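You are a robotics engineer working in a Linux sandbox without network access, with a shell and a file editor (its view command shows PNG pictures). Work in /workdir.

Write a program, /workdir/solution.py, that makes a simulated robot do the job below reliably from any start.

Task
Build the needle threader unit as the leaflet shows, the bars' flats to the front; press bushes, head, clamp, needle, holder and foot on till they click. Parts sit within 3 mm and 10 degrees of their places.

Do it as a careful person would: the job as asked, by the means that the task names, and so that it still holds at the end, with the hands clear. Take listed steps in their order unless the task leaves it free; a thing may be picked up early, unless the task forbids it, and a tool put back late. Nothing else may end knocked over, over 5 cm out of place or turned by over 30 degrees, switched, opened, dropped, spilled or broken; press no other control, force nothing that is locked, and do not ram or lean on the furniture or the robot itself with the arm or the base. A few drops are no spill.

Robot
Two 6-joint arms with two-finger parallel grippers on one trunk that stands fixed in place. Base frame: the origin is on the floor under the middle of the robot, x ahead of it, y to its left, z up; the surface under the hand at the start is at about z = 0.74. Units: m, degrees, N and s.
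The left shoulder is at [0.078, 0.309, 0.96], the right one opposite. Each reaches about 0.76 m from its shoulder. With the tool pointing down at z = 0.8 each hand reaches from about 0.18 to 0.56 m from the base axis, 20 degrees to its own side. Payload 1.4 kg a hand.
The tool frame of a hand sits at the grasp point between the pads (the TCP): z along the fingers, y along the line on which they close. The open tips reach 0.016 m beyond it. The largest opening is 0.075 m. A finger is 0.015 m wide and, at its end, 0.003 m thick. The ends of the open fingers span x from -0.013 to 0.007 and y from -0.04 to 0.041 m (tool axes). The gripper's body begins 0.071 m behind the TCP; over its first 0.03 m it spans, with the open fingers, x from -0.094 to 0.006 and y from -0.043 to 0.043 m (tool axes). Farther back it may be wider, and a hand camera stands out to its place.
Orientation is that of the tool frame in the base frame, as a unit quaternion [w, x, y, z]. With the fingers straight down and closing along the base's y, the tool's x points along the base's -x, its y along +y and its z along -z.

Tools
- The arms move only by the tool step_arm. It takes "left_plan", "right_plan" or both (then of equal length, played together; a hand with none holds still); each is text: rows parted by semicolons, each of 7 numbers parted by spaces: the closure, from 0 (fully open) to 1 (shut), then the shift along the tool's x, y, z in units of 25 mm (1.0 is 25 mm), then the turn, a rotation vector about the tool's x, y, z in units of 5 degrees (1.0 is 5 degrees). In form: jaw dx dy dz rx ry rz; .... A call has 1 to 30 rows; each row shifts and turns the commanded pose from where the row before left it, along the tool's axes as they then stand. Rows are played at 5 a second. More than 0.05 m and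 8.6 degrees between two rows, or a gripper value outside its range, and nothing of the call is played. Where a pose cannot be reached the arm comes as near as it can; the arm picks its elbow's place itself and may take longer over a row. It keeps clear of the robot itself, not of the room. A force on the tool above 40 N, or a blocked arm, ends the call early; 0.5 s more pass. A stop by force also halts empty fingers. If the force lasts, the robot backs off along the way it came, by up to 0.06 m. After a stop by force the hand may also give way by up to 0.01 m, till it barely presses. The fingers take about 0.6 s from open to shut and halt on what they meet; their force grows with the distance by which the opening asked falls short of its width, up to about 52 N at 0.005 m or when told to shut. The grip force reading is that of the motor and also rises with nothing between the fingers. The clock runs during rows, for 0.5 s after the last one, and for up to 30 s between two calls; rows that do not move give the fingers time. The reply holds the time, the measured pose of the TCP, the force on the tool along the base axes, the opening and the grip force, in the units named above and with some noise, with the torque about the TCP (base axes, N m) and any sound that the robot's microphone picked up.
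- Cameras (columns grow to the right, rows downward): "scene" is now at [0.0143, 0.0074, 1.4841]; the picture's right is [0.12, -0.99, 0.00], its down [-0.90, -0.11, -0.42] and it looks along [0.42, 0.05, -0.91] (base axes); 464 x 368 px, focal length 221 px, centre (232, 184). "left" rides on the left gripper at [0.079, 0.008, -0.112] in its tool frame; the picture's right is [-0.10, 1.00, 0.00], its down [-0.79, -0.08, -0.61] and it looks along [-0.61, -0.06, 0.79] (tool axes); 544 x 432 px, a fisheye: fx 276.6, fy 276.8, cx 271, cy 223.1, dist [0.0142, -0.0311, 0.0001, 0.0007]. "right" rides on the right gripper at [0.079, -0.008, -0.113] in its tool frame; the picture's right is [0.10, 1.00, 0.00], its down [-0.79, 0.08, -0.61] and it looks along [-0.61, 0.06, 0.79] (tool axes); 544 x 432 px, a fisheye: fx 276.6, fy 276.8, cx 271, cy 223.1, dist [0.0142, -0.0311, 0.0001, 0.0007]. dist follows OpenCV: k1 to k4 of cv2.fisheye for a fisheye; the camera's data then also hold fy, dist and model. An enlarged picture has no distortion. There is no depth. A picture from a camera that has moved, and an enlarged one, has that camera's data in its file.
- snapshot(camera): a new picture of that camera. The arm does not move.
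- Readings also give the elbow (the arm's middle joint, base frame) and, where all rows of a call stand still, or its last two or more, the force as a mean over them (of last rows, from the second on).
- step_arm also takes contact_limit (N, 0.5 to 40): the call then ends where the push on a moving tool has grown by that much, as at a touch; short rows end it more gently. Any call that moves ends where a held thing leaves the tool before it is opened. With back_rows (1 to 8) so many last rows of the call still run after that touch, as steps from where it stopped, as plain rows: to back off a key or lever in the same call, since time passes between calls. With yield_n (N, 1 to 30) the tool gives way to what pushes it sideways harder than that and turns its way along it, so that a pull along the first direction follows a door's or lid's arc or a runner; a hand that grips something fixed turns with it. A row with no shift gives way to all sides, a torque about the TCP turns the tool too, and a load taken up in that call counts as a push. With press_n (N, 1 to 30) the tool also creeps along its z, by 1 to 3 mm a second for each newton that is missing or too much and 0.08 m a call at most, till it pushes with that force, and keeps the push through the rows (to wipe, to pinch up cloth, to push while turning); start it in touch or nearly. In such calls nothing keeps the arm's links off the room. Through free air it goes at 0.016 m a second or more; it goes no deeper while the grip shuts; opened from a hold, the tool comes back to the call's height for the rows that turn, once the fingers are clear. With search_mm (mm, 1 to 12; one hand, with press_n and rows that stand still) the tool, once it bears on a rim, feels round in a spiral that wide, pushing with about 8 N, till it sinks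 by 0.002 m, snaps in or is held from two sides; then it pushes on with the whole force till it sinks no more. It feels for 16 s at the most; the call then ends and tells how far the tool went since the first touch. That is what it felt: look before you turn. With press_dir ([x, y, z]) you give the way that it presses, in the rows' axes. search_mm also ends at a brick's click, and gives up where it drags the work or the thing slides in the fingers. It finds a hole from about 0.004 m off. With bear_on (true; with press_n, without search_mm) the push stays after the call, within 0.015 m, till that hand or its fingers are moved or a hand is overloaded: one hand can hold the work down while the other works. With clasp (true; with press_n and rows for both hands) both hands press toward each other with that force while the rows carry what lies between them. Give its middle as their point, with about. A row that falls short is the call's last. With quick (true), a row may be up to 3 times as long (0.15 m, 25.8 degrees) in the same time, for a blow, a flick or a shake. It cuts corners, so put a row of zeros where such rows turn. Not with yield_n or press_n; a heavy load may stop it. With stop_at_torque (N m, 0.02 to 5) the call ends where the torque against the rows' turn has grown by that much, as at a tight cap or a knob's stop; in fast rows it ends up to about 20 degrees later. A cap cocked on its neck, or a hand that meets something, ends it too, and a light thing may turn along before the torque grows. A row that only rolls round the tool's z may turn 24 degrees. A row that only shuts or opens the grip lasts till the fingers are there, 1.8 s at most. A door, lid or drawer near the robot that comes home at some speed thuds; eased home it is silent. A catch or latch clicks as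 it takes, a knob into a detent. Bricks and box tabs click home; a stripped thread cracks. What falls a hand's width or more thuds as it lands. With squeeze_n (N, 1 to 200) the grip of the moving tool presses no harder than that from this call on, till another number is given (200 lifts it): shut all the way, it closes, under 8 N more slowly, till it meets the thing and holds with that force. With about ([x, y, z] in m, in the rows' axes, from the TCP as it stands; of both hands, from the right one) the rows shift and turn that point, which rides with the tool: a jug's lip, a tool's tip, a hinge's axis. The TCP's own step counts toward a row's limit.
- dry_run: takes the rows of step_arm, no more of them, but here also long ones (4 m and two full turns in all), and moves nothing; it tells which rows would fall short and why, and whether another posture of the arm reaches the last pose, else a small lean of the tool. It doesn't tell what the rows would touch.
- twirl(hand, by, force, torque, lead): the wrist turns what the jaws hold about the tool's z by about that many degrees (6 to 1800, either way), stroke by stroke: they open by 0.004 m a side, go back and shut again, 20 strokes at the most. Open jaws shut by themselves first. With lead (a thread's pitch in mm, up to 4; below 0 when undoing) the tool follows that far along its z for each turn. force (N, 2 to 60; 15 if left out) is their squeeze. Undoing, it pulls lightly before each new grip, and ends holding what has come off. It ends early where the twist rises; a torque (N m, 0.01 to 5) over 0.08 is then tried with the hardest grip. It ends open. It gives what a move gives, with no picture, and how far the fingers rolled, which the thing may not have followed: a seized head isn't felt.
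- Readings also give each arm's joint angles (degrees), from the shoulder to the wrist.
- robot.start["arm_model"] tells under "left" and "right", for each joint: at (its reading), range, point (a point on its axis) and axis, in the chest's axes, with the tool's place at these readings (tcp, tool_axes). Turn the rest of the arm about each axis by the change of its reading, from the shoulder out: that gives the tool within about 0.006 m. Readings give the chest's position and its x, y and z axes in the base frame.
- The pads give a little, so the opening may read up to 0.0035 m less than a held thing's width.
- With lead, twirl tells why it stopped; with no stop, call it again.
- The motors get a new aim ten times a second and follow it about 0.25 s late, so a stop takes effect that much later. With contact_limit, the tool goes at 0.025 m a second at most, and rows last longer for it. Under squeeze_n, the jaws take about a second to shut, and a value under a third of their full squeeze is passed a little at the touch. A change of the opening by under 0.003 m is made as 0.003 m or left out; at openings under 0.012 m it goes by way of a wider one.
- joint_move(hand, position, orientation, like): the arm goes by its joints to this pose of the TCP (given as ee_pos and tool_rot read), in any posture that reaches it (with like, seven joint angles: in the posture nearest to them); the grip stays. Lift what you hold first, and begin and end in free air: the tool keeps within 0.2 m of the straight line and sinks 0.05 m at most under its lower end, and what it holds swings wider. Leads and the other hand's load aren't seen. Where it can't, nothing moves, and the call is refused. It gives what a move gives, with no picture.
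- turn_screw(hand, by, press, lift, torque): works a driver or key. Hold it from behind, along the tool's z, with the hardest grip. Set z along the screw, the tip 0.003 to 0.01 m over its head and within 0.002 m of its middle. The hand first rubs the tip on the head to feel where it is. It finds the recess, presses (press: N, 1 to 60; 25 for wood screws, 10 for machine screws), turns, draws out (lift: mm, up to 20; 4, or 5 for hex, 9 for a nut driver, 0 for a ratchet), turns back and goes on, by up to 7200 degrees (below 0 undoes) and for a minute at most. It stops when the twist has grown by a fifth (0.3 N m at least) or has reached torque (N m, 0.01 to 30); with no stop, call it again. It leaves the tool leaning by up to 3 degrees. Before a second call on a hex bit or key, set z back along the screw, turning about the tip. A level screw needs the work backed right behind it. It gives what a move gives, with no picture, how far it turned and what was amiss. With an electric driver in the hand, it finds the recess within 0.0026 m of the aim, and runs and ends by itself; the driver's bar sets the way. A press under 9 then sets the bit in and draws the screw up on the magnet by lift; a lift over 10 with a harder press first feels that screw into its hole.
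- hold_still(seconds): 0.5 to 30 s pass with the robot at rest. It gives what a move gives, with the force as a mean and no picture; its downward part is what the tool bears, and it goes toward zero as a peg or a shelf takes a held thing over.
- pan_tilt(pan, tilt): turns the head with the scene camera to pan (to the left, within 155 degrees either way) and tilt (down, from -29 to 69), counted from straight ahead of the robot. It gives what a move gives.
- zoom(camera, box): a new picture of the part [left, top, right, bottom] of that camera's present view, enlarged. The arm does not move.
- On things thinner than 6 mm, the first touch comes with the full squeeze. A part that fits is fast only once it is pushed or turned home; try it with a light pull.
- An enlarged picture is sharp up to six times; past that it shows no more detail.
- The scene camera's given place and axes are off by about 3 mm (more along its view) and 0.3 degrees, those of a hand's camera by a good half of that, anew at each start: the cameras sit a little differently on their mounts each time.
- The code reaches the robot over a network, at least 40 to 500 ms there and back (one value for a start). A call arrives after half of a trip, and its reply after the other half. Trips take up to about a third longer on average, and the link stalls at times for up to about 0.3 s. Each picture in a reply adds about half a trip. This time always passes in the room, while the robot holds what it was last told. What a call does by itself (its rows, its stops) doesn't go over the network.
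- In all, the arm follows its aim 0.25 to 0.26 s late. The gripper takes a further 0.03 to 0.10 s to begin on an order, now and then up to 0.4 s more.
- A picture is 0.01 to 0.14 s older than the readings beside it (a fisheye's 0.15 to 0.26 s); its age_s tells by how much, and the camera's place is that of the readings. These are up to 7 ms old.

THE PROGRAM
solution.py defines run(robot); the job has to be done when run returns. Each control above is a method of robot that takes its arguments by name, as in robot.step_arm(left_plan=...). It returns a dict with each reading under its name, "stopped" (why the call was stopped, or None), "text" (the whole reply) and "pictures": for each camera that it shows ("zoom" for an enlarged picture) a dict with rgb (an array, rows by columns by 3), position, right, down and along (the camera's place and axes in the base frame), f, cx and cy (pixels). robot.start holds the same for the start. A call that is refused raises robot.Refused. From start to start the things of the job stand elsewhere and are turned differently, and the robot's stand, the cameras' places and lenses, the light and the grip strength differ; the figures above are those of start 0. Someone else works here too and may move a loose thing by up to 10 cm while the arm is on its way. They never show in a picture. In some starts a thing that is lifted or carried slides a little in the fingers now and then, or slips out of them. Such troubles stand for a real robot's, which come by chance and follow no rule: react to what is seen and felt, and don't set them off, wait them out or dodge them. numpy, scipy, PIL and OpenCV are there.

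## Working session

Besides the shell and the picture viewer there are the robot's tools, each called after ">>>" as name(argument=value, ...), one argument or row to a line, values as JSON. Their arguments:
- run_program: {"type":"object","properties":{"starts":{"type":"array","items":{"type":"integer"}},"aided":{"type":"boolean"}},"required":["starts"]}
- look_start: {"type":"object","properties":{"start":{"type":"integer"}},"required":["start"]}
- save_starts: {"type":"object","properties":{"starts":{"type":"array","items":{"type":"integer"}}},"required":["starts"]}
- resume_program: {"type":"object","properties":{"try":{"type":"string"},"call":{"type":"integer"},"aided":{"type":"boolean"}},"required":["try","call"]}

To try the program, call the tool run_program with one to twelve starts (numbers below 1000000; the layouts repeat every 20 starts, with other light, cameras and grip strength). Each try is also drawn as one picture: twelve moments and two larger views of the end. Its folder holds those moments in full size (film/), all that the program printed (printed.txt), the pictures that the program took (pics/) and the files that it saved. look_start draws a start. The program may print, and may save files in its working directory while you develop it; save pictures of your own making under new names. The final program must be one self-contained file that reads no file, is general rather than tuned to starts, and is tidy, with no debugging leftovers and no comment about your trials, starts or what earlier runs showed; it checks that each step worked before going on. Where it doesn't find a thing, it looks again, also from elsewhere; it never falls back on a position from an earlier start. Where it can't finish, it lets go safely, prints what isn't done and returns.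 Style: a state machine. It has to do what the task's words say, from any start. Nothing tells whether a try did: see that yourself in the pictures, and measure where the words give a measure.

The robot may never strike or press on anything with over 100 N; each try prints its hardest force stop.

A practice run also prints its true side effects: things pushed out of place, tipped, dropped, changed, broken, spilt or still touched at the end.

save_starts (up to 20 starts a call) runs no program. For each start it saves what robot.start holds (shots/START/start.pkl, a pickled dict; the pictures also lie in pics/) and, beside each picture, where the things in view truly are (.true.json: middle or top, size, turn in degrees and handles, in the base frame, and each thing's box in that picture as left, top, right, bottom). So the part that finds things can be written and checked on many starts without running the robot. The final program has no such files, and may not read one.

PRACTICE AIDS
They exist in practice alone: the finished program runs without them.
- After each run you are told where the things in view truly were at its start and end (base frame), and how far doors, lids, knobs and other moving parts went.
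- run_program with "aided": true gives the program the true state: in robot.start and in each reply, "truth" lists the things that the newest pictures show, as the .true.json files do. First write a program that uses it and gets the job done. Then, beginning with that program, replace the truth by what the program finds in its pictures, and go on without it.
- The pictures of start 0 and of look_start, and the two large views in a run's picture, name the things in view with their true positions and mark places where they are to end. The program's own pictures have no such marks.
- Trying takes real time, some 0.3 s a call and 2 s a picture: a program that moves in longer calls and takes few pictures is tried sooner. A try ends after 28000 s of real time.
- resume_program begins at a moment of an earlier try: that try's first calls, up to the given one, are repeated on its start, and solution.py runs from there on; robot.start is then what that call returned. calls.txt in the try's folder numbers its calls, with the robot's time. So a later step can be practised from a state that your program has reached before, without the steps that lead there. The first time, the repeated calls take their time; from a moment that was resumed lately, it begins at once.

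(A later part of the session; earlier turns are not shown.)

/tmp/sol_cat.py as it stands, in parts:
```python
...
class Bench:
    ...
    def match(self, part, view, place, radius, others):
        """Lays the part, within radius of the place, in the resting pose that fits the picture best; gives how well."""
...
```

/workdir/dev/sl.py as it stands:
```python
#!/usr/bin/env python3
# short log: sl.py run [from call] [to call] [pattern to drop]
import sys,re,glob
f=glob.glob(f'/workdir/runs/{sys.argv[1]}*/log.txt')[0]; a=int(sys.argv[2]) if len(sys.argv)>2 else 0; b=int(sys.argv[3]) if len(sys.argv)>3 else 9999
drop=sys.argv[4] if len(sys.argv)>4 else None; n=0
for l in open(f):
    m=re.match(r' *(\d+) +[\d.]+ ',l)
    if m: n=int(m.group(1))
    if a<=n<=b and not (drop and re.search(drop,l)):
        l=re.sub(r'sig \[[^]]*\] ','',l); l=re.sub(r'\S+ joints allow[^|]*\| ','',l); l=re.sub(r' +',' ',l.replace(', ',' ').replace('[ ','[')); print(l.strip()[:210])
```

```bash
cd /workdir; cat runs/043_start479/printed.txt; grep -n "CHOOSE\|TROUBLE" runs/043_start479/log.txt | head -30; python3 dev/sl.py 043_start479 300 700 'nudge|push depth' | head -150
```

```text
carry was cut short: stopped in row 17 (left hand): the held thing left the tool; the commanded pose is now the measured one
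grasp was cut short: the fingers closed to 4.2 mm
Not done: return spring, oil ring, lever, presser collar, stop collar, head, clamp, needle, holder, foot
11:  29   55.0 CHOOSE  
67:  70  129.1 CHOOSE rear bush 
147: 116  217.9 CHOOSE front bush 
209: 152  291.2 CHOOSE presser bar 
269: 186  364.4 CHOOSE needle bar 
328: 219  441.9 CHOOSE shaft 
395: 258  527.2 CHOOSE presser spring 
421: 274  567.0    TROUBLE stopped in row 17 (left hand): the held thing left the tool; the commanded pose is now the measured one
444: 286  595.2    TROUBLE the fingers closed to 4.2 mm
306 638.0 PLAN return spring
306 638.0 MISS_PART return spring
# real 888
306 638.0 SEARCH return spring
316 685.2 fit W all 0.65/1943 left [0.3 1.1 0.3 -0.1 -0.1 -0.1] presser b [-0.0 0.0 -0.1] needle ba [-0.1 0.1 -0.2] shaft [-0.0 0.0 -0.2]
# real 966
322 685.2 PLAN return spring
322 685.2 APPROACH return spring left (18 13) (90 0) at [226. 270. 742.]
326 719.3 fit W all 0.66/520 left [-0.2 -0.2 0.6 0.1 -0.2 0.1] presser b [0.0 0.0 0.0] needle ba [0.0 0.0 0.0] shaft [0.0 0.0 0.0]
326 719.3 MOVED return spring [234.2 -50.7 28.6] yaw -82/-28 tilt 0/13 [465. 219. 778.]
326 719.3 IDENTIFY return spring
327 719.3 alt [0.0 0.0 0.0 0.0 0.0 0.0]
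327 719.3 MISS_PART return spring
# real 991
327 719.3 SEARCH return spring
# real 1012
336 727.7 PLAN return spring
336 727.7 MISS_PART return spring
# real 1029
336 727.7 SEARCH return spring
# real 1058
344 753.2 PLAN return spring
344 753.2 APPROACH return spring left (-16 44) (-90 40) at [685. 303. 742.]
349 777.4 fit W all 0.72/441 left [-0.8 0.1 -0.2 0.0 0.0 -0.1]
349 777.4 MOVED return spring [-221.5 -80.6 28.5] yaw -82/-167 tilt 0/13 [465. 219. 778.]
349 777.4 IDENTIFY return spring
350 777.4 fit Z all 0.91/113 left [0.1 -0.1 0.0 0.0 0.0 -0.0]
350 777.4 true return spring [-221.5 -80.6 28.5] yaw -82/-167 tilt 0/13
350 777.4 MISS_PART return spring
# real 1077
350 777.4 SEARCH return spring
362 807.9 fit W all 0.65/1930 left [0.5 0.5 0.5 -0.1 -0.0 -0.1] presser b [-0.0 0.0 -0.1] needle ba [-0.1 0.1 -0.1] shaft [-0.0 0.0 -0.2]
# real 1159
368 807.9 PLAN return spring
368 807.9 APPROACH return spring left (-60 25) (-77 44) at [230. 273. 764.]
372 848.4 fit W all 0.68/785 left [0.2 -0.5 1.1 0.3 -0.1 -0.1] presser b [0.0 0.0 0.0] needle ba [-0.0 0.0 -0.0] shaft [-0.0 -0.0 -0.0]
372 848.4 MOVED return spring [234.3 -51.3 28.5] yaw -82/174 tilt 0/168 [465. 219. 778.]
372 848.4 IDENTIFY return spring
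373 848.4 alt [0.0 0.0 0.0 0.0 0.0 0.0]
373 848.4 MISS_PART return spring
# real 1213
373 848.4 SEARCH return spring
# real 1241
383 859.5 PLAN return spring
383 859.5 MISS_PART return spring
# real 1247
383 859.5 SEARCH return spring
393 893.1 fit W all 0.66/1934 left [0.1 0.2 -0.2 -0.0 -0.0 -0.1] presser b [0.0 0.0 -0.1] needle ba [-0.0 0.0 -0.1] shaft [0.0 -0.0 -0.1]
# real 1309
399 893.1 PLAN return spring
399 893.1 APPROACH return spring left (-108 4) (-77 20) at [259. 208. 742.]
403 928.0 fit W all 0.52/888 left [1.3 0.1 1.5 0.1 -0.1 -0.1]
403 928.0 MOVED return spring [202.7 10. 28.7] yaw -82/19 tilt 0/15 [465. 219. 778.]
403 928.0 IDENTIFY return spring
404 928.0 alt [0.1 0.1 -0.0 -0.0 -0.0 -0.0]
404 928.0 MISS_PART return spring
# real 1339
404 928.0 SEARCH return spring
416 957.3 fit W all 0.66/1897 left [-0.1 -0.0 0.1 -0.0 0.0 -0.0] presser b [-0.0 -0.0 -0.1] needle ba [-0.0 0.0 -0.1] shaft [-0.0 0.0 -0.2]
# real 1409
422 957.3 PLAN return spring
422 957.3 APPROACH return spring left (-15 38) (-77 32) at [675. 214. 764.]
426 985.8 fit W all 0.60/582 left [-0.1 -0.2 -0.4 0.1 0.1 0.1]
426 985.8 MOVED return spring [-210.9 7.5 28.5] yaw -82/162 tilt 0/168 [465. 219. 778.]
426 985.8 IDENTIFY return spring
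427 985.8 alt [0.1 0.1 -0.0 0.0 0.0 -0.0]
427 985.8 MISS_PART return spring
# real 1430
427 985.8 SEARCH return spring
439 1013.2 fit W all 0.66/1942 left [0.4 0.2 0.2 -0.1 -0.0 -0.1] presser b [-0.1 0.1 -0.1] needle ba [-0.0 0.0 -0.0] shaft [-0.0 0.0 -0.2]
# real 1503
445 1013.2 PLAN return spring
445 1013.2 MISS_PART return spring
# real 1514
445 1013.2 SEARCH return spring
# real 1547
454 1051.5 PLAN return spring
454 1051.5 MISS_PART return spring
# real 1553
454 1051.5 SEARCH return spring
464 1085.9 fit W all 0.66/1922 left [-0.0 0.1 0.1 -0.0 -0.1 -0.0] presser b [-0.1 0.1 -0.1] needle ba [0.0 0.0 -0.1] shaft [0.0 -0.0 -0.1]
# real 1618
470 1085.9 PLAN return spring
470 1085.9 APPROACH return spring left (-90 32) (-38 32) at [261. 214. 764.]
474 1119.1 fit W all 0.70/835 left [0.3 0.4 1.9 0.2 0.2 -0.1]
474 1119.1 MOVED return spring [201.8 9.2 28.5] yaw -82/-143 tilt 0/166 [465. 219. 778.]
474 1119.1 IDENTIFY return spring
475 1119.1 alt [0.0 0.0 0.0 0.0 0.0 0.0]
475 1119.1 MISS_PART return spring
# real 1645
475 1119.1 SEARCH return spring
487 1147.9 fit W all 0.66/1916 left [-0.1 0.3 -0.2 -0.0 -0.1 -0.1] presser b [-0.0 0.0 0.0] needle ba [0.0 -0.0 -0.1] shaft [-0.0 0.0 -0.2]
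495 1173.9 fit W all 0.62/2242 left [0.2 -0.3 0.2 0.2 0.1 0.2] presser b [-0.1 0.1 -0.7] needle ba [-0.1 -0.0 -0.5] shaft [-0.0 -0.0 -0.6]
504 1206.1 fit W all 0.61/1995 right [-0.1 0.3 -0.3 0.1 0.0 0.0] presser b [0.0 0.0 0.1] needle ba [-0.0 -0.0 0.2] shaft [0.0 0.1 -0.2]
# real 1801
510 1206.1 PLAN return spring
510 1206.1 APPROACH return spring left (-75 45) (-77 28) at [263. -40. 764.]
517 1252.5 fit W all 0.55/665 left [0.7 -0.2 0.6 -0.5 0.1 0.3]
517 1252.5 MOVED return spring [200.9 259.8 28.6] yaw -82/114 tilt 0/171 [465. 219. 778.]
517 1252.5 IDENTIFY return spring
518 1252.5 alt [0.3 -0.6 0.0 0.1 0.1 0.1]
518 1252.5 MISS_PART return spring
# real 1830
518 1252.5 SEARCH return spring
530 1282.9 fit W all 0.65/1942 left [0.0 0.0 -0.1 -0.0 -0.1 -0.1] presser b [-0.1 0.1 -0.1] needle ba [0.0 0.0 -0.0] shaft [-0.0 0.0 -0.2]
# real 1893
536 1282.9 PLAN return spring
536 1282.9 FINISH return spring
537 1310.0 REPORT return spring
```

```bash
cd /workdir; python3 dev/sl.py 043_start479 256 306 'nudge|push depth' | head -100; cat dev/ov.py dev/pv.py; ls runs/043_start479/ov | tr '\n' ' '
```

```text
257 527.2 slide 50 miss [-1.14 0.5 -1.69 -0.13 0.16 -0.34] F [1.7 -1.3 0. ] gap 26.9
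257 527.2 CHECK presser spring
258 527.2 fit Z all 0.60/1506 part 0.44/121 left [-0.1 1.5 1.0 -0.1 0.0 -0.0] presser s [0.1 -0.1 0.2 0.3 0.3 0.1] presser b [-0.1 0.2 -1.8] needle ba [-0.0 -0.1 -0.9] shaft [0.1 -0.2 -0.6]
258 527.2 true presser spring [0.4 -0. -0.1] yaw 45/42 tilt 0/1
# real 681
258 527.2 CHOOSE presser spring
# real 681
258 527.2 PLAN return spring
258 527.2 APPROACH return spring left (0 35) (-90 35) at [568. 356. 765.]
262 541.4 fit W all 0.50/1226 part 0.10/170 left [-0.5 0.4 -0.2 0.4 -0.1 -0.2]
262 541.4 true return spring [-0.3 0.1 -0.1] yaw 0/-0 tilt 0/0
263 541.4 fit Z all 0.56/519 part 0.36/260 left [0.0 -0.1 0.1 -0.1 -0.0 -0.0]
263 541.4 true return spring [-0.3 0.1 -0.1] yaw 0/-0 tilt 0/0
# real 697
263 541.4 GRASP return spring
264 545.5 slide 21 miss [-1.08 -0. -1.15 0.1 0.32 0.13] F [-0.5 -0.4 0.5] gap 23.7
264 545.5 settle [-1.2 0. -1.2 0.1 0.3 0.1] 0 -> [-1.2 0. -1.2 0.1 0.3 0.1]
265 548.4 slide 14 miss [-0.24 -1.52 -0.01 -0.21 0.08 0. ] F [-0.6 0.6 -0.3] gap 23.7
266 549.8 settle [-0.3 -1.6 -0. -0.2 0.1 0. ] 1 -> [-0.4 -0.7 -0.2 0. 0.1 0.1]
267 549.8 fit Z all 0.54/436 part 0.45/303 left [0.1 0.4 0.0 -0.1 0.1 -0.0]
267 549.8 true return spring [-0.3 0.1 -0.1] yaw 0/-0 tilt 0/0
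268 551.9 settle [-0.6 -0.8 -0.2 -0.1 0.1 0. ] 1 -> [0.8 -0.1 0.3 0.3 -0.2 -0.4]
270 555.2 fit Z all 0.55/435 part 0.44/285 left [-0.2 -0.7 0.2 0.0 0.0 0.0] return sp [-0.1 -0.0 -0.0 -0.0 0.0 0.0]
270 555.2 true return spring [-0.2 0.1 -0.1] yaw 0/-0 tilt 0/0
270 555.2 LIFT return spring gap 8.8 off [77.91 183.99 -87.82] tilt [0.03 0.01] yaw 0.0 hold [0.94 0.03 0.34 0.3 -0.24 -0.46]
271 559.3 slide 28 miss [0.11 1.16 -1.97 -0.01 -0.1 0.17] F [1.6 -0.5 -0.8] gap 8.8
# real 711
271 559.3 CARRY return spring gap 8.8 off [77.76 182.82 -57.84] tilt [0.13 0.01] yaw -0.2
272 564.6 !! step_arm stopped in row 17 (left hand): the held thing left the tool; the commanded pose is now the measured one heard: thud | stopped in row 17 (left hand): the held thing left the tool; the comma
274 567.0 TROUBLE stopped in row 17 (left hand): the held thing left the tool; the commanded pose is now the measured one
# real 720
274 567.0 RECOVER return spring
# real 721
275 568.2 SEARCH return spring
# real 721
275 568.2 PLAN return spring
275 568.2 APPROACH return spring left (15 35) (-90 35) at [568. 356. 765.]
279 581.2 fit W all 0.51/1052 part -0.00/168 left [0.0 -1.8 -0.1 -0.0 0.2 -0.1]
279 581.2 MOVED return spring [-105.3 -135.9 5.9] yaw -82/-0 tilt 0/0 [465. 219. 778.]
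280 581.2 fit Z all 0.34/560 part 0.00/257 left [0.2 -0.2 -0.3 0.1 -0.1 0.2]
280 581.2 true return spring [-105.3 -135.9 5.9] yaw -82/-0 tilt 0/0
# real 742
280 581.2 GRASP return spring
281 585.4 slide 22 miss [0.63 1.67 -0.18 0. -0.31 -0.02] F [-1.2 -0.1 0.8] gap 23.9
281 585.4 settle [0.7 1.7 -0.2 0. -0.3 -0. ] 0 -> [0.7 1.7 -0.2 0. -0.3 -0. ]
282 588.2 slide 15 miss [-1. 0.43 -0.13 -0.04 -0.01 0.02] F [-0.5 1. 0.7] gap 23.9
282 588.2 settle [-1. 0.4 -0.1 -0. -0. 0. ] 0 -> [-1. 0.4 -0.1 -0. -0. 0. ]
283 588.2 fit Z all 0.23/434 part -0.00/304 left [-0.3 1.0 0.4 -0.0 -0.0 -0.1]
283 588.2 true return spring [-105.3 -135.9 5.9] yaw -82/-0 tilt 0/0
285 591.8 settle [-1.2 -0.6 -0.1 -0. -0. -0.1] 2 -> [-0.3 0.6 0.5 0.6 -0.2 -0.4]
286 595.2 TROUBLE the fingers closed to 4.2 mm
# real 752
286 595.2 RECOVER return spring
289 601.4 slide 35 miss [-1.27 -0.33 -2.11 -0.07 0.3 -0.13] F [3. 0.7 -0.3] gap 23.3
# real 756
289 601.4 SEARCH return spring
# real 798
298 608.7 PLAN return spring
298 608.7 MISS_PART return spring
# real 834
298 608.7 SEARCH return spring
# real 863
306 638.0 PLAN return spring
306 638.0 MISS_PART return spring
# real 888
306 638.0 SEARCH return spring
#!/usr/bin/env python3
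# ov.py run cols n1 n2 ...   (r prefix: raw picture)
import sys,glob,cv2,numpy as np
d=glob.glob(f'/workdir/runs/{sys.argv[1]}*')[0]; cols=int(sys.argv[2]); ims=[]
for n in sys.argv[3:]:
    f=sorted(glob.glob(d+'/ov/*.jpg'),key=lambda p:abs(int(p[-8:-4])-int(n)))[0]
    im=cv2.imread(f)[::-1,::-1].copy(); cv2.putText(im,f[-8:-4],(3,16),0,0.55,(255,0,255),2); ims.append(im)
H=max(i.shape[0] for i in ims);W=max(i.shape[1] for i in ims)
M=np.zeros((H*((len(ims)+cols-1)//cols),W*cols,3),np.uint8)
for k,i in enumerate(ims): M[(k//cols)*H:(k//cols)*H+i.shape[0],(k%cols)*W:(k%cols)*W+i.shape[1]]=i
cv2.imwrite('/tmp/a.png',M)
#!/usr/bin/env python3
# pv.py run cols index...: raw hand pictures by their number
import sys,glob,cv2,numpy as np
d=glob.glob(f'/workdir/runs/{sys.argv[1]}*')[0]; cols=int(sys.argv[2]); ims=[]
for n in sys.argv[3:]:
    f=sorted(glob.glob(d+'/pics/*.png'),key=lambda p:abs(int(p.split('/')[-1].split('_')[0])-int(n)))[0]
    im=cv2.imread(f)[::-1,::-1]; im=cv2.resize(im,(400,int(400*im.shape[0]/im.shape[1])),interpolation=cv2.INTER_AREA); cv2.putText(im,f.split('/')[-1][:-4],(3,16),0,0.55,(255,0,255),2); ims.append(im)
H=max(i.shape[0] for i in ims);W=400
M=np.zeros((H*((len(ims)+cols-1)//cols),W*cols,3),np.uint8)
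for k,i in enumerate(ims): M[(k//cols)*H:(k//cols)*H+i.shape[0],(k%cols)*W:(k%cols)*W+i.shape[1]]=i
cv2.imwrite('/tmp/a.png',M)
0008.jpg 0011.jpg 0013.jpg 0015.jpg 0019.jpg 0022.jpg 0025.jpg 0027.jpg 0041.jpg 0042.jpg 0043.jpg 0048.jpg 0050.jpg 0054.jpg 0055.jpg 0058.jpg 0070.jpg 0074.jpg 0075.jpg 0076.jpg 0085.jpg 0088.jpg 0091.jpg 0092.jpg 0097.jpg 0102.jpg 0116.jpg 0120.jpg 0121.jpg 0125.jpg 0132.jpg 0135.jpg 0136.jpg 0141.jpg 0152.jpg 0156.jpg 0157.jpg 0161.jpg 0163.jpg 0166.jpg 0167.jpg 0172.jpg 0186.jpg 0190.jpg 0191.jpg 0196.jpg 0200.jpg 0203.jpg 0204.jpg 0207.jpg 0219.jpg 0223.jpg 0224.jpg 0232.jpg 0236.jpg 0238.jpg 0241.jpg 0242.jpg 0245.jpg 0258.jpg 0262.jpg 0263.jpg 0267.jpg 0270.jpg 0279.jpg 0280.jpg 0283.jpg 0316.jpg 0326.jpg 0349.jpg 0350.jpg 0362.jpg 0372.jpg 0393.jpg 0403.jpg 0416.jpg 0426.jpg 0439.jpg 0464.jpg 0474.jpg 0487.jpg 0495.jpg 0504.jpg 0517.jpg 0530.jpg 
```

```bash
cd /workdir; python3 dev/ov.py 043_start479 2 279 316 487 495; ls runs/043_start479/pics | tail -5; ls runs/043_start479/film
```

```text
587_zoom.png
588_zoom.json
588_zoom.png
589_zoom.json
589_zoom.png
00_0s.png
01_54s.png
02_105s.png
03_184s.png
04_286s.png
05_447s.png
06_638s.png
07_753s.png
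08_877s.png
09_1050s.png
10_1132s.png
11_1310s.png
```

View /tmp/a.png

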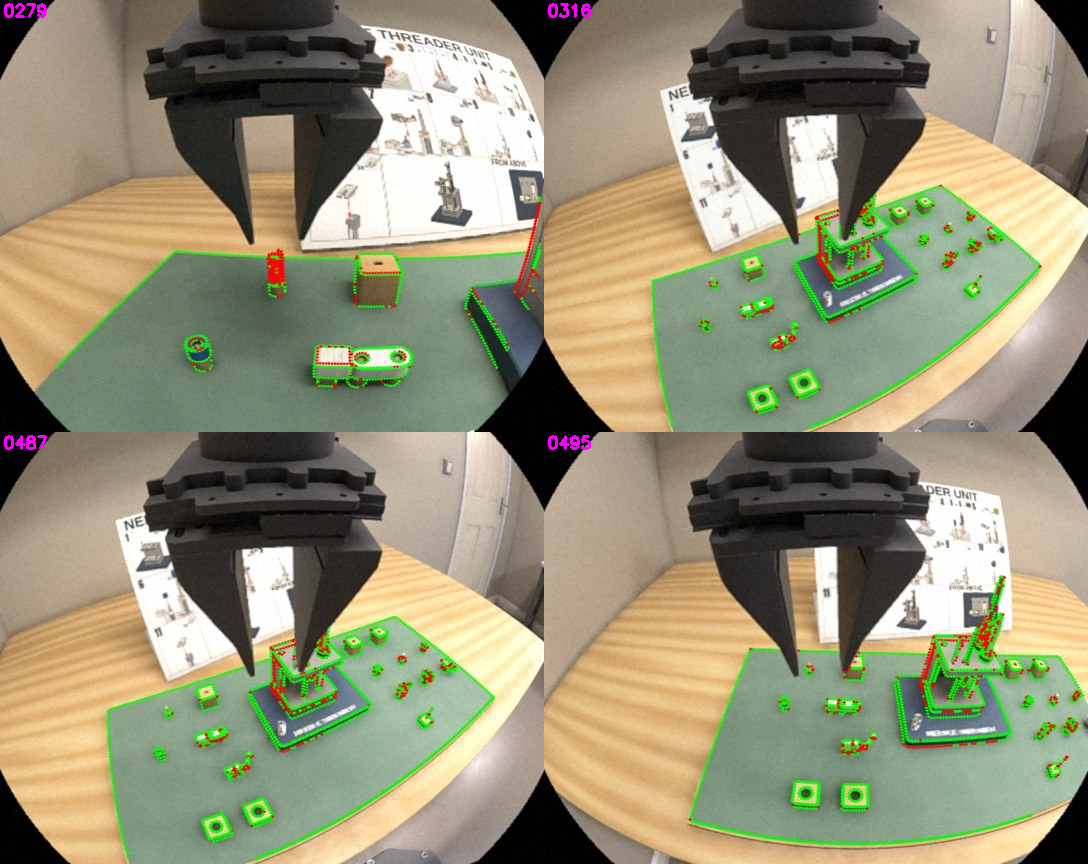

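```bash
cd /workdir; cat runs/043_start473/printed.txt | uniq -c; grep -n "TROUBLE" runs/043_start473/log.txt | head -3; python3 dev/sl.py 043_start473 0 2000 'nudge|push depth' | grep -B12 -A10 -m1 TROUBLE; grep -n "joint_move" runs/043_start473/raw.txt | sed -n 1,60p | cut -c1-250
```

```text
     14 approach was cut short: it found no way there; nothing moved
      1 All parts are fitted.
634: 386  873.1    TROUBLE it found no way there; nothing moved
640: 388  874.9    TROUBLE it found no way there; nothing moved
646: 390  877.5    TROUBLE it found no way there; nothing moved
378 856.1 slide 15 miss [0.84 -0.22 0.97 -0.19 0. 0.02] F [-0.8 -0.9 1.1] gap 13.1
379 858.4 slide 3 miss [-0.26 0.31 -1.03 0.02 0.22 -0.03] F [-0.2 -1.9 2.6] gap 13.1
379 858.4 RELEASE oil ring gap 13.1 off [0.27 -0.28 0.05] tilt [-0.22 0.02] yaw 45.0
381 863.6 slide 35 miss [0.51 0.88 0.36 -0.06 -0. 0.04] F [0.4 -0.9 0.5] gap 28.1
381 863.6 CHECK oil ring
382 863.6 fit Z all 0.50/1913 part 0.55/92 left [-0.5 0.8 0.4 -0.0 -0.0 -0.1] oil ring [-0.2 -0.3 0.0 -0.1 -0.0 -0.1] presser b [0.7 -0.0 0.1] needle ba [0.0 -0.0 -0.5] shaft [-0.1 -0.3 1.2]
382 863.6 true oil ring [-0. 0.4 0.6] yaw 45/45 tilt 0/0
# real 1130
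382 863.6 CHOOSE oil ring
# real 1130
382 863.6 PLAN lever
382 863.6 APPROACH lever left (0 35) (0 35) at [348. 242. 759.]
386 873.1 TROUBLE it found no way there; nothing moved
# real 1139
386 873.1 RECOVER lever
# real 1140
387 874.9 PLAN lever
387 874.9 APPROACH lever left (0 35) (0 35) at [348. 242. 759.]
388 874.9 TROUBLE it found no way there; nothing moved
# real 1143
388 874.9 RECOVER lever
# real 1144
389 877.5 PLAN lever
1:1 joint_move 686538037), np.float64(-0.3812272063696535), np.float64(0.9203638919632243), np.float64(0.03335305878500257)], 'like': [23.1, 2.9, 0.0, 91.0, 85.1, 91.1, 22.5]}
3:2 joint_move 86538037), np.float64(0.3812272063696535), np.float64(0.9203638919632243), np.float64(-0.03335305878500257)], 'like': [44.3, 17.1, 0.0, 82.6, 79.4, 91.2, 43.3]}
73:37 joint_move 94008862), np.float64(-0.3818820313410109), np.float64(0.9198896735581545), np.float64(0.03432867059721486)], 'like': [-48.8, 4.3, 0.0, 94.8, 70.7, 89.3, -3.6]}
155:78 joint_move 7477987), np.float64(0.5349836242789827), np.float64(0.7398413983141218), np.float64(-0.26359698301445467)], 'like': [17.6, 4.1, 0.0, 128.3, 17.3, 50.5, -43.1]}
219:110 joint_move 537973), np.float64(0.6651505208398325), np.float64(0.6955962119477318), np.float64(0.19696882092690748)], 'like': [56.6, 40.3, 0.0, 105.5, 61.2, 106.8, -26.8]}
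233:117 joint_move 48949794), np.float64(0.6313915043392485), np.float64(0.6802437413928338), np.float64(-0.27314847159153943)], 'like': [4.9, 3.1, 0.0, 155.4, 16.8, 46.4, -79.0]}
291:146 joint_move 5825716), np.float64(0.6444963104490924), np.float64(0.714046364213427), np.float64(0.19677356515241812)], 'like': [56.6, 41.4, 0.0, 102.5, 63.9, 105.9, -23.5]}
361:181 joint_move 76994), np.float64(0.13395152417966028), np.float64(0.9826837091201758), np.float64(-0.008588365566810847)], 'like': [36.3, 14.4, 0.0, 106.0, 46.1, 96.1, 20.1]}
437:219 joint_move 34425), np.float64(0.16891665147092755), np.float64(0.9269203327157884), np.float64(-0.06707275110062708)], 'like': [37.8, -5.3, 0.0, 134.7, 12.5, 100.0, 13.7]}
507:254 joint_move 8591), np.float64(0.11467489613838432), np.float64(0.9360316386158378), np.float64(-0.047763254279255804)], 'like': [42.6, -6.3, 0.0, 133.2, 17.5, 106.8, 23.2]}
573:287 joint_move 513), np.float64(0.046441509312343525), np.float64(0.9540232615131111), np.float64(-0.015334818350406593)], 'like': [39.9, -6.8, 0.0, 129.2, 28.1, 108.6, 29.5]}
651:326 joint_move 8236307), np.float64(0.11156065209567592), np.float64(0.9784630501935235), np.float64(-0.02910300406626994)], 'like': [37.1, 4.0, 0.0, 110.2, 47.0, 97.1, 22.9]}
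707:354 joint_move 6059908), np.float64(0.6571868481022113), np.float64(0.6919221642305453), np.float64(-0.21679466458413893)], 'like': [17.3, 4.4, 0.0, 117.2, 46.5, 57.0, -66.2]}
765:383 joint_move 264136), np.float64(-0.024055187859091), np.float64(0.9544572383718417), np.float64(0.0004200352990856186)], 'like': [46.5, 1.4, 0.0, 126.8, 27.0, 115.0, 43.9]}
799:414 joint_move 07), np.float64(-0.017069667961056273), np.float64(0.9590451939007432), np.float64(0.0022682233667020123)], 'like': [13.4, -32.8, 0.0, 145.0, 35.9, 98.0, 13.2]}
891:460 joint_move 247), np.float64(-0.021465630846905236), np.float64(0.9542290071277979), np.float64(0.004539215889590514)], 'like': [38.8, -6.9, 0.0, 128.9, 30.4, 111.9, 35.9]}
951:490 joint_move 948422), np.float64(0.1052065915360459), np.float64(0.9602553199301304), np.float64(-0.036521682027352016)], 'like': [37.4, 0.5, 0.0, 112.4, 39.1, 101.3, 22.1]}
1009:519 joint_move 976143), np.float64(0.35546307743404265), np.float64(0.911472341904716), np.float64(-0.08452486110089989)], 'like': [29.4, -0.1, 0.0, 117.3, 39.7, 83.6, -11.8]}
1079:554 joint_move 4940669), np.float64(0.6893129169312643), np.float64(0.6939602226967608), np.float64(-0.17019323373288123)], 'like': [24.2, 9.7, 0.0, 103.3, 60.5, 66.8, -64.0]}
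1145:587 joint_move 5316), np.float64(-0.023796080324644718), np.float64(0.9970352610726797), np.float64(-0.003297395765473539)], 'like': [34.4, 19.8, 0.0, 84.6, 68.5, 94.6, 36.8]}
1215:622 joint_move 84089251), np.float64(0.6840385126414678), np.float64(0.7085806102372656), np.float64(-0.1276851195461379)], 'like': [29.2, 10.8, 0.0, 95.3, 64.2, 72.4, -57.2]}
1311:670 joint_move 8406685), np.float64(0.38227655406778105), np.float64(0.9198556910478157), np.float64(-0.03227952540320426)], 'like': [-49.2, 4.5, 0.0, 94.9, 70.6, 89.1, -4.0]}
1375:702 joint_move 6382932), np.float64(-0.3791489400450094), np.float64(0.9213002634394756), np.float64(0.034189550496434636)], 'like': [-49.0, 4.5, 0.0, 94.1, 71.4, 89.4, -4.1]}
```

```bash
cd /workdir; sed -n 763,802p runs/043_start473/raw.txt | cut -c1-400; grep -n "^38[3-9]\|^ *38[3-9]\|^ *41[0-5]" runs/043_start473/calls.txt | cut -c1-250; python3 dev/sl.py 043_start473 404 425 'nudge|push depth'
```

```text
382 zoom {'camera': 'left', 'box': [221, 114, 351, 244]}
   
383 joint_move 264136), np.float64(-0.024055187859091), np.float64(0.9544572383718417), np.float64(0.0004200352990856186)], 'like': [46.5, 1.4, 0.0, 126.8, 27.0, 115.0, 43.9]}
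   
384 step_arm 0000 0.00000 0.00000 0.00000 0.00000 0.00000; 0.24667 0.00000 0.00000 0.00000 0.00000 0.00000 0.00000; 0.24667 0.00000 0.00000 0.00000 0.00000 0.00000 0.00000'}
   left joints allow a turn about the tool's z of: [170.0, -70.0]
385 step_arm .00000 0.00000 0.00000 0.00000 0.00000; 0.24667 0.00000 0.00000 0.00000 0.00000 0.00000 0.00000; 0.24667 -0.14099 -0.05014 -0.12107 -0.08791 -0.08689 -0.08780'}
   left hand out of reach, approached as far as the arm can: row 17 (row 17: the arm would meet the robot's body; short by 0.004 m and 0.0 degrees) | left joints allow a turn about the tool's z of: [0.0, -110.0]
387 hold_still {'seconds': 0.5}
   
389 hold_still {'seconds': 0.5}
   
391 hold_still {'seconds': 0.5}
   
393 hold_still {'seconds': 0.5}
   
395 hold_still {'seconds': 0.5}
   
397 hold_still {'seconds': 0.5}
   
399 hold_still {'seconds': 0.5}
   
401 hold_still {'seconds': 0.5}
   
403 hold_still {'seconds': 0.5}
   
405 hold_still {'seconds': 0.5}
   
407 hold_still {'seconds': 0.5}
   
409 hold_still {'seconds': 0.5}
   
411 hold_still {'seconds': 0.5}
   
413 hold_still {'seconds': 0.5}
   
414 joint_move 07), np.float64(-0.017069667961056273), np.float64(0.9590451939007432), np.float64(0.0022682233667020123)], 'like': [13.4, -32.8, 0.0, 145.0, 35.9, 98.0, 13.2]}
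   
415 step_arm 0000 0.00000 0.00000 0.00000 0.00000 0.00000; 0.24667 0.00000 0.00000 0.00000 0.00000 0.00000 0.00000; 0.24667 0.00000 0.00000 0.00000 0.00000 0.00000 0.00000'}
   left joints allow a turn about the tool's z of: [0.0, -110.0]
383:383 866.3 s joint_move
384:384 868.1 s step_arm
385:385 873.1 s step_arm
386:386 874.9 s hold_still
387:387 877.5 s hold_still
388:388 880.4 s hold_still
389:389 883.2 s hold_still
410:410 932.4 s step_arm
411:411 934.0 s step_arm
412:412 935.4 s step_arm
413:413 935.8 s zoom
414:414 937.8 s step_arm
415:415 939.3 s step_arm
404 896.6 TROUBLE it found no way there; nothing moved
# real 1177
404 896.6 RECOVER lever
# real 1178
405 899.2 PLAN lever
405 899.2 APPROACH lever left (0 35) (0 35) at [348. 242. 759.]
406 899.2 TROUBLE it found no way there; nothing moved
# real 1180
406 899.2 RECOVER lever
# real 1181
407 901.7 PLAN lever
407 901.7 APPROACH lever left (0 35) (0 35) at [348. 242. 759.]
408 901.7 TROUBLE it found no way there; nothing moved
# real 1183
408 901.7 RECOVER lever
# real 1183
409 904.3 PLAN lever
409 904.3 APPROACH lever left (0 35) (0 35) at [348. 242. 759.]
410 904.3 TROUBLE it found no way there; nothing moved
# real 1185
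410 904.3 RECOVER lever
# real 1186
411 907.1 PLAN lever
411 907.1 APPROACH lever left (0 35) (0 35) at [348. 242. 759.]
412 907.1 TROUBLE it found no way there; nothing moved
# real 1188
412 907.1 RECOVER lever
# real 1189
413 910.0 PLAN lever
413 910.0 APPROACH lever left (0 35) (0 35) at [348. 242. 759.]
417 916.7 fit W all 0.51/2305 part 0.69/150 left [0.1 -1.0 -0.4 0.2 -0.1 0.1] presser b [0.3 -0.2 -0.3] needle ba [0.1 -0.1 -1.3] shaft [0.1 -0.1 -1.8]
417 916.7 true lever [0.1 0.3 0. ] yaw 0/0 tilt 0/0
418 916.7 fit Z all 0.63/878 part 0.70/203 left [-0.0 -0.2 0.3 -0.0 0.1 -0.1]
418 916.7 true lever [0.1 0.3 0. ] yaw 0/0 tilt 0/0
# real 1198
418 916.7 GRASP lever
419 923.2 slide 66 miss [1.1 -0.99 1.34 0.01 -0.72 -0.43] F [1.4 -0.7 -0.1] gap 56.2
422 927.7 settle [1.3 -1. 1.4 0. -0.7 -0.4] 3 -> [-1.6 -0.2 -1.3 -0.1 0.1 -0.4]
423 930.8 slide 15 miss [1.24 -0.01 1.54 0.06 -0.2 0.42] F [-0.1 -0.9 0. ] gap 56.2
```

```bash
cd /workdir; python3 dev/sl.py 043_start470 50 135 'nudge|settle|fit |true|alt|real' | head -120; cat /tmp/fp.py
```

```text
50 67.7 PLAN rear bush
50 67.7 APPROACH rear bush left (0 20) (-30 20) at [367. 309. 750.]
54 81.8 IDENTIFY rear bush
56 81.8 GRASP rear bush
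57 85.7 slide 22 miss [-0.62 -0.56 -0.71 0.08 0.11 -0.46] F [0.2 0.5 0.4] gap 30.0
58 88.4 slide 14 miss [1.65 -1.25 1.01 0.01 -0.19 -0.07] F [-1.2 -0.6 0.7] gap 30.0
62 92.1 LIFT rear bush gap 14.4 off [-99.36 216.28 -86.84] tilt [0.03 -0.16] yaw -2.1 hold [-0.25 -0.2 -0.23 -0.13 0.16 -2.94]
63 95.2 slide 21 miss [1.6 -0.7 1.14 0.01 -0.13 -0.03] F [0.2 0.7 -1.4] gap 14.4
63 95.2 CARRY rear bush gap 14.4 off [-101.02 216.98 -66.94] tilt [0.16 -0.15] yaw -2.0
67 105.8 ALIGN rear bush gap 14.4 off [1.65 5.39 17.4 ] tilt [0.23 -0.92] yaw -30.4 hold [-0.29 -0.2 -0.07 -0.26 0.01 -3.26]
68 108.9 slide 6 miss [2.53 0.27 4.37 -0.24 -0.23 0.45] F [-0.4 0.3 -0.7] gap 14.4
85 127.7 ENGAGE rear bush gap 14.4 off [0.54 -0.59 13.08] tilt [-0.02 0.22] yaw -29.1
86 129.0 push depth 8.4 xy [-0.1 -0.1] tilt [0.5 0.1] M [0.03 0.04 -0.01] F [-0.4 0.6 0.4]
87 130.4 push depth 7.6 xy [-0.2 0.7] tilt [0.5 -0. ] M [0.07 0.04 -0.04] F [-1.6 0.7 2.8]
88 131.7 push depth 7.5 xy [-0.1 0.3] tilt [0.5 0. ] M [0.06 0.08 0.02] F [-0.3 -1. 3.7]
89 134.9 wiggle 0.5 depth 7.5 -> 7.1 [0.18 0.13 -0.41] F [-0.2 0.5 2.6]
90 138.1 wiggle 1.2 depth 7.1 -> 2.0 [-0.58 -1.84 -5.08] F [-0.3 -0.4 0.8]
90 138.1 INSERT rear bush gap 14.4 off [-0.78 -1.43 2.02] tilt [0.96 -0.06] yaw -29.3
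91 140.1 slide 3 miss [0.22 1.31 -2.44 0.22 0.06 -0.42] F [1.6 -0.8 0.8] gap 14.4
91 140.1 PRESS rear bush gap 14.4 off [-0.19 -1.41 1.44] tilt [-0.06 0.22] yaw -29.6
92 141.4 push depth 0.4 xy [-1.3 -2.9] tilt [0.2 0.5] M [-0.02 0.06 -0.02] F [3.4 -0.9 11.3]
93 143.0 push depth -0.2 xy [-1.3 -2.2] tilt [0. 0.4] M [0.01 0.02 0.01] F [0.1 -1.5 13.9]
94 145.2 push depth -0.3 xy [-0.1 0.4] tilt [0.1 0.5] M [0.04 0. 0.03] F [0.2 -0.5 13.7]
95 146.4 push depth 1.6 xy [0.9 0.4] tilt [-0.2 0.4] M [0.03 0.07 0.04] F [2.2 -1.7 2.9]
96 146.4 RELEASE rear bush gap 14.4 off [-0.13 0.28 1.46] tilt [-0.27 0.23] yaw -29.2
98 151.4 slide 35 miss [1.16 -0.85 3.84 -0.25 -0.35 -0.01] F [-0.5 -0.2 -0.5] gap 29.6
98 151.4 CHECK rear bush
99 151.4 PLAN rear bush
99 151.4 APPROACH rear bush left (-30 20) (-30 20) at [467. 93. 838.]
104 158.3 GRASP rear bush
105 161.6 slide 22 miss [-1.07 0.45 -2.24 0.09 0.21 -0.27] F [-0.2 -0.7 1.6] gap 29.6
107 165.3 slide 15 miss [1.43 0.93 -0.57 -0.39 -0.58 0.07] F [1.3 -1. 3.7] gap 29.6
117 176.1 INSERT rear bush gap 14.8 off [0.04 0.09 1.33] tilt [0.03 0.01] yaw 0.3
118 178.2 slide 2 miss [-0.68 -0.46 -2.12 0.13 -0.11 -0.26] F [0.6 -0.8 3.8] gap 14.8
118 178.2 PRESS rear bush gap 14.8 off [0.64 0.4 1.12] tilt [0.11 0.13] yaw 0.3
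119 179.6 push depth -0.1 xy [-1.2 -1.9] tilt [0.3 0.2] M [-0.01 0.03 -0.02] F [2.4 -1.5 12.2]
120 181.2 push depth -0.5 xy [-0.9 -0.3] tilt [0.4 0.2] M [0.08 0.01 0.05] F [-0.9 -1. 13.7]
121 183.4 push depth -0.6 xy [-0.8 -0.7] tilt [0.4 0.2] M [0.08 0. 0.04] F [-0.6 -0.7 15.4]
122 184.5 push depth 1.0 xy [0.3 -0.1] tilt [0.1 0.1] M [0.02 0.02 -0.01] F [0.4 -0.6 4.1]
123 184.5 RELEASE rear bush gap 14.8 off [-0.05 0.15 1.3 ] tilt [-0.01 0.14] yaw -0.0
125 189.6 slide 35 miss [-0.22 1.4 -1.23 0.03 -0.12 0.02] F [1.7 -1.6 0.1] gap 29.6
125 189.6 CHECK rear bush
126 189.6 PLAN rear bush
126 189.6 APPROACH rear bush left (-30 20) (-30 20) at [467. 93. 838.]
131 196.4 GRASP rear bush
132 199.7 slide 21 miss [1.87 -0.15 2.13 -0.27 -0.24 0.16] F [-1.1 -0.1 -0.1] gap 29.6
import glob,re,sys,numpy as np
part=sys.argv[1]; rows=[]
for run in sorted(glob.glob('/workdir/runs/03[6-9]_*')+glob.glob('/workdir/runs/04[0-9]_*')):
    try: L=open(run+'/log.txt').read().split('\n')
    except: continue
    cur=None; prev=''; k=0
    for l in L:
        m=re.match(r'\s*(\d+)\s+[\d.]+ ([A-Z_]+) (.*)',l)
        if m:
            n,st,rest=m.groups()
            if st=='APPROACH': ap=re.sub(r'.*(left|right) \(.*?\) (\(.*?\)).*',r'\1\2',rest)
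            if cur and st!='PRESS': cur['end']=re.search(r'off \[(.*?)\]',rest).group(1).split()[2] if 'off' in rest else ''; rows.append(cur); cur=None
            if st=='PRESS' and rest.startswith(part): k+=1; cur=dict(run=run[-3:],k=k,ap=ap,prev=prev,info=re.sub(r' +',' ',rest[rest.index('off'):]),p=[],ok='')
            prev=st
        if cur and 'push depth' in l:
            g=re.search(r'depth (\S+) xy \[(.*?)\] tilt \[(.*?)\] M \[(.*?)\] F \[(.*?)\]',l).groups(); cur['p'].append('%s@%.0f'%(g[0],float(g[4].split()[2])))
        if cur and 'heard' in l: cur['ok']=l.split('heard:')[1].strip()[:12]; cur['p'].append('!')
for r in sorted(rows,key=lambda r:bool(r['ok'])): print(r['run'],r['k'],r['ap'],r['prev'][:3],r['info'],*r['p'],'end',r['end'])
```

```bash
cd /workdir; cat runs/046_start470/log.txt | cut -c1-300; cat runs/045_start470/log.txt | cut -c1-300; ls runs/046_start470/film; grep -h "blocked" runs/*/raw.txt | cut -c1-220 | sed 's/row [0-9]*/row N/' | sort | uniq -c | sort -rn | head
```

```text
  92  143.1 push 35 depth 0.1 [ 0.7 -1.9 12.7]
  93  145.9 push 38 depth -0.2 [-1.3  1.3 11.9]
  94  148.2    !! step_arm stopped in row 9 (left hand): the arm was blocked (hand on something outside); the commanded pose is now the measured one left joints allow a turn about the tool's z of: [120.0, -120.0] | stops so far: 1 | stopped in row 9 (left hand): the arm was blocked (hand on somethin
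  96  150.0 stopped in row 9 (left hand): the arm was blocked (hand on something outside); the commanded pose is now the measured one
  96  150.0 depth 1.3764875530565632
  93  142.2 push 27 depth -3.3 [ 2.19 -1.02 23.38] [ 0.03  8.34  5.1   9.01 -0.01 -0.  ] [{'centre': [0.313, 0.177, 0.761], 'yaw': -65.0, 'tilt': 0}, {'centre': [0.467, 0.093, 0.85], 'yaw': -22.0, 'tilt': 0}, {'centre': [0.45, 0.105, 0.818], 'yaw': -90.0, 'tilt': 0}]
  96  145.2 push 31 depth -7.9 [ 3.36 -1.87 26.19] [-0.1   9.14  5.67 10.63 -0.13  0.04] [{'centre': [0.313, 0.177, 0.761], 'yaw': -65.0, 'tilt': 0}, {'centre': [0.467, 0.093, 0.85], 'yaw': -22.0, 'tilt': 0}, {'centre': [0.45, 0.105, 0.818], 'yaw': -90.0, 'tilt': 0}]
  99  148.4 push 34 depth -8.4 [ 2.75 -1.16 28.21] [ 0.23 10.08  6.17 11.92 -0.21  0.08] [{'centre': [0.313, 0.177, 0.761], 'yaw': -65.0, 'tilt': 0}, {'centre': [0.467, 0.093, 0.85], 'yaw': -22.0, 'tilt': 1}, {'centre': [0.45, 0.105, 0.818], 'yaw': -90.0, 'tilt': 0}]
 101  152.2    !! step_arm stopped in row 6 (left hand): the arm was blocked (hand on something outside); the commanded pose is now the measured one left joints allow a turn about the tool's z of: [120.0, -120.0] | stops so far: 1 | stopped in row 6 (left hand): the arm was blocked (hand on somethin
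 103  154.1 stopped in row 6 (left hand): the arm was blocked (hand on something outside); the commanded pose is now the measured one
 103  154.1 depth 1.294772702522323
00_138s.png
01_138s.png
02_138s.png
03_146s.png
04_146s.png
05_146s.png
06_146s.png
07_146s.png
08_146s.png
09_151s.png
10_151s.png
11_151s.png
      3    right joints allow a turn about the tool's z of: [120.0, -120.0] | stops so far: 2 | stopped in row N (right hand): the arm was blocked; the commanded pose is now the measured one
      3    right joints allow a turn about the tool's z of: [110.0, -120.0] | stops so far: 8 | stopped in row N (right hand): the arm was blocked (hand on something outside); the commanded pose is now the measured one
      3    right joints allow a turn about the tool's z of: [110.0, -120.0] | stops so far: 5 | stopped in row N (right hand): the arm was blocked; the commanded pose is now the measured one
      3    right joints allow a turn about the tool's z of: [110.0, -120.0] | stops so far: 4 | stopped in row N (right hand): the arm was blocked; the commanded pose is now the measured one
      3    right joints allow a turn about the tool's z of: [110.0, -120.0] | stops so far: 1 | stopped in row N (right hand): the arm was blocked; the commanded pose is now the measured one
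      3    left joints allow a turn about the tool's z of: [120.0, -120.0] | stops so far: 1 | stopped in row N (left hand): the arm was blocked (hand on something outside); the commanded pose is now the measured one
      2    right joints allow a turn about the tool's z of: [110.0, -120.0] | stops so far: 7 | stopped in row N (right hand): the arm was blocked (hand on something outside); the commanded pose is now the measured one
      2    left joints allow a turn about the tool's z of: [120.0, -110.0] | stops so far: 6 | stopped in row N (left hand): the arm was blocked (hand on something outside); the commanded pose is now the measured one
      1    right joints allow a turn about the tool's z of: [90.0, -150.0] | stops so far: 1 | stopped in row N (right hand): the arm was blocked; the commanded pose is now the measured one
      1    right joints allow a turn about the tool's z of: [80.0, -150.0] | stops so far: 3 | stopped in row N (right hand): the arm was blocked; the commanded pose is now the measured one
```

View /workdir/runs/046_start470/film.png

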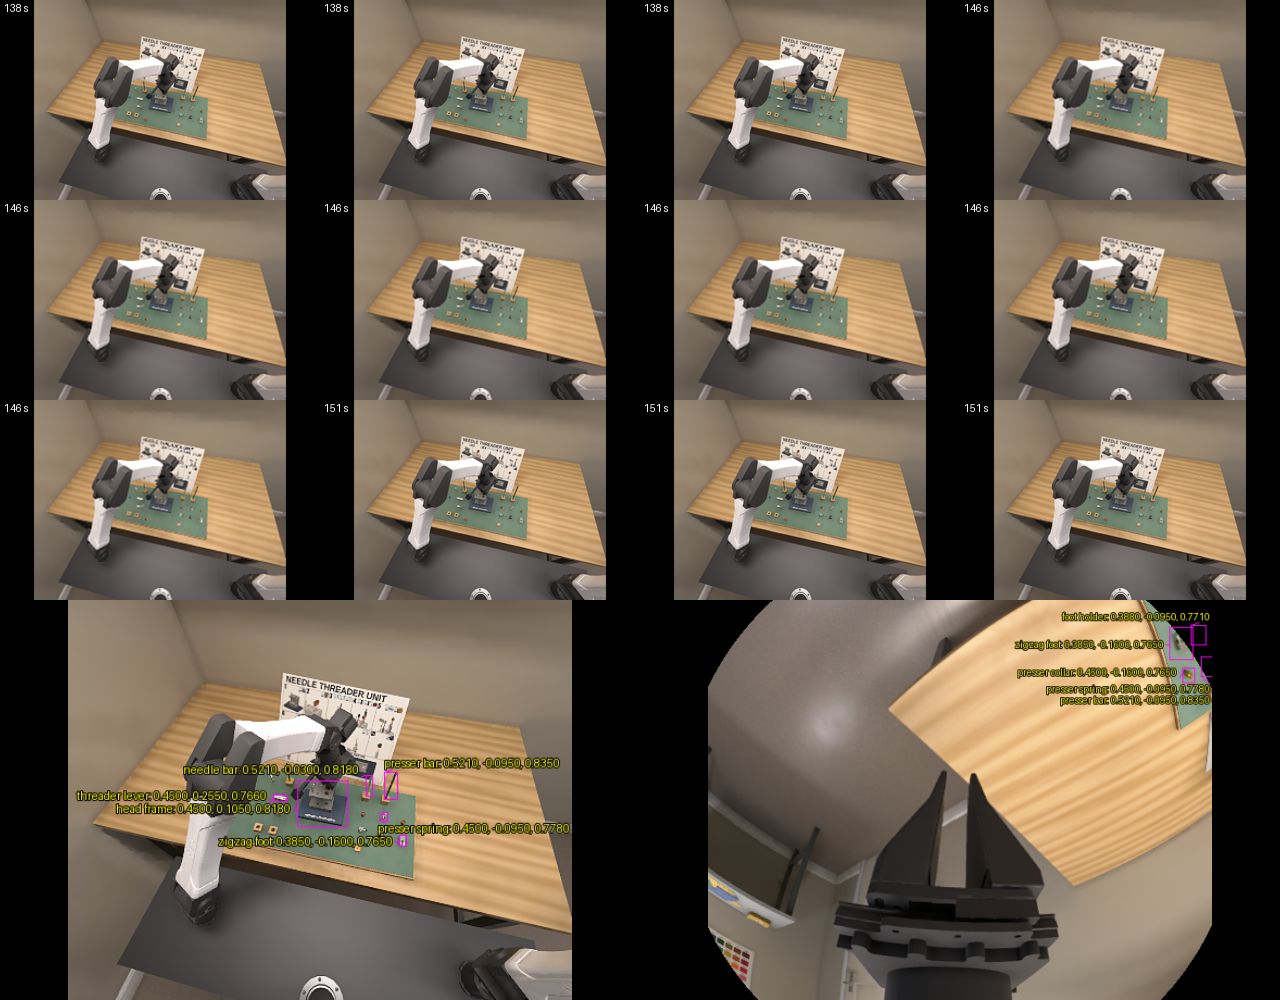

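```bash
cd /workdir; python3 - <<'E'
import glob,re
for f in sorted(glob.glob('runs/*/log.txt')):
    st=''; gap=''
    for l in open(f):
        m=re.match(r'\s*(\d+)\s+[\d.]+ ([A-Z_]+) (.*)',l)
        if m and m.group(2) not in('TROUBLE','MOVED'): st=m.group(2)+' '+m.group(3)[:70]
        if '!!' in l and 'blocked' in l: print(f.split('/')[1],l.split()[0],'OUT' if 'outside' in l else '---',st)
E
```

```text
028_start102 96 OUT PRESS rear bush gap 14.9 off [-0.31 -0.04  1.42] tilt [-0.05 -0.21] yaw -30.
028_start102 132 OUT PRESS rear bush gap 14.9 off [-0.35 -0.28  1.37] tilt [-0.22  0.06] yaw -30.
028_start102 162 OUT PRESS rear bush gap 14.9 off [-0.3  -0.27  2.1 ] tilt [-0.17  0.02] yaw -30.
028_start102 185 OUT PRESS rear bush gap 14.9 off [-0.04  0.14  1.54] tilt [0.04 0.14] yaw -30.3
028_start107 98 OUT PRESS rear bush gap 14.6 off [ 0.25 -0.01  1.46] tilt [0.22 0.04] yaw 15.3
028_start107 123 OUT PRESS rear bush gap 14.6 off [-1.49 -0.46 -0.  ] tilt [ 1.27 -0.83] yaw 15.2
028_start107 186 OUT PRESS rear bush gap 14.6 off [-0.11 -0.29  1.42] tilt [-0.28 -0.09] yaw 14.7
028_start107 207 OUT PRESS rear bush gap 14.6 off [-0.42 -1.01  1.86] tilt [-0.22 -0.03] yaw 14.8
028_start107 258 OUT PRESS rear bush gap 14.6 off [ 0.04 -0.37  1.69] tilt [-0.21 -0.24] yaw 14.7
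031_start208 88 --- PRESS rear bush gap 14.6 off [-0.06 -0.15  1.34] tilt [-0.06 -0.26] yaw -14.
031_start208 111 --- PRESS rear bush gap 14.6 off [-0.18 -0.23  1.54] tilt [-0.14  0.08] yaw -0.3
031_start208 132 --- PRESS rear bush gap 14.6 off [-0.12  0.18  1.56] tilt [-0.16 -0.03] yaw 0.2
031_start208 172 --- PRESS rear bush gap 14.6 off [ 0.31 -0.76  7.68] tilt [0.75 0.28] yaw -0.1
031_start208 194 --- PRESS rear bush gap 14.6 off [-0.35 -0.11  1.45] tilt [-0.15  0.13] yaw 0.1
031_start208 234 OUT PRESS front bush gap 14.8 off [-0.32  0.23  7.31] tilt [ 0.78 -0.33] yaw -29
031_start208 260 OUT PRESS front bush gap 14.6 off [-0.53 -0.17  1.84] tilt [-0.41  0.24] yaw -0.
031_start208 285 OUT PRESS front bush gap 14.6 off [-0.56 -0.78  1.19] tilt [ 0.11 -0.1 ] yaw -0.
031_start208 360 OUT PRESS front bush gap 14.6 off [-0.13 -0.14  1.51] tilt [-0.06  0.13] yaw -0.
031_start208 382 --- PRESS front bush gap 14.6 off [ 0.07 -0.17  1.1 ] tilt [-0.13  0.  ] yaw -0.
031_start208 948 --- PRESS foot gap 14.8 off [-0.53  0.62  0.9 ] tilt [-0.25 -0.21] yaw 0.2
031_start218 756 --- PRESS foot gap 15.0 off [-0.9  -0.59  0.81] tilt [-0.14  0.12] yaw -0.1
033_start208 91 --- PRESS rear bush gap 14.6 off [-0.06 -0.15  1.34] tilt [-0.06 -0.26] yaw -14.
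033_start208 118 --- PRESS rear bush gap 14.6 off [ 0.11 -0.49  0.92] tilt [-0.14  0.1 ] yaw -0.2
033_start208 143 --- PRESS rear bush gap 14.6 off [ 0.59 -1.01  1.53] tilt [-0.17  0.17] yaw -0.0
033_start208 179 --- PRESS rear bush gap 14.6 off [-0.04 -0.42  1.61] tilt [-0.13 -0.17] yaw -0.1
033_start208 204 --- PRESS rear bush gap 14.6 off [-0.03 -0.41  1.5 ] tilt [-0.18  0.19] yaw -0.1
033_start208 254 OUT PRESS front bush gap 14.6 off [-0.85 -0.13  7.28] tilt [ 0.42 -0.86] yaw -30
033_start208 285 OUT PRESS front bush gap 14.6 off [-0.33  0.17  1.32] tilt [-0.13 -0.12] yaw 0.2
033_start208 312 OUT PRESS front bush gap 14.6 off [-0.49 -0.08  1.7 ] tilt [0.11 0.  ] yaw -0.3
034_start208 90 --- PRESS rear bush gap 14.6 off [-0.06 -0.15  1.34] tilt [-0.06 -0.26] yaw -14.
034_start208 118 --- PRESS rear bush gap 14.6 off [ 0.57 -1.12  1.66] tilt [-0.1   0.07] yaw -0.3
034_start208 144 OUT PRESS rear bush gap 14.6 off [-0.2  -0.05  1.39] tilt [-0.15  0.21] yaw 0.1
034_start208 179 --- PRESS rear bush gap 14.6 off [-0.68  0.67  1.63] tilt [0.21 0.03] yaw -0.1
034_start208 201 --- PRESS rear bush gap 14.6 off [ 0.02 -0.47  1.66] tilt [-0.14  0.06] yaw 0.1
034_start208 240 OUT PRESS front bush gap 14.6 off [-0.09  0.3   7.28] tilt [ 0.65 -0.59] yaw -28
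034_start208 276 OUT PRESS front bush gap 14.6 off [-0.14  0.33  1.33] tilt [-0.12 -0.41] yaw 0.3
034_start208 306 OUT PRESS front bush gap 14.6 off [-0.92 -0.42  1.44] tilt [-0.01 -0.15] yaw -0.
044_start468 740 --- 
044_start468 773 --- ENGAGE foot gap 15.0 off [-1.3   0.41 10.15] tilt [-0.17  0.2 ] yaw 0.4
044_start468 805 --- INSERT foot gap 15.0 off [-2.03  1.08  0.72] tilt [0.47 0.77] yaw 0.3
045_start470 101 OUT 
046_start470 94 OUT 
```

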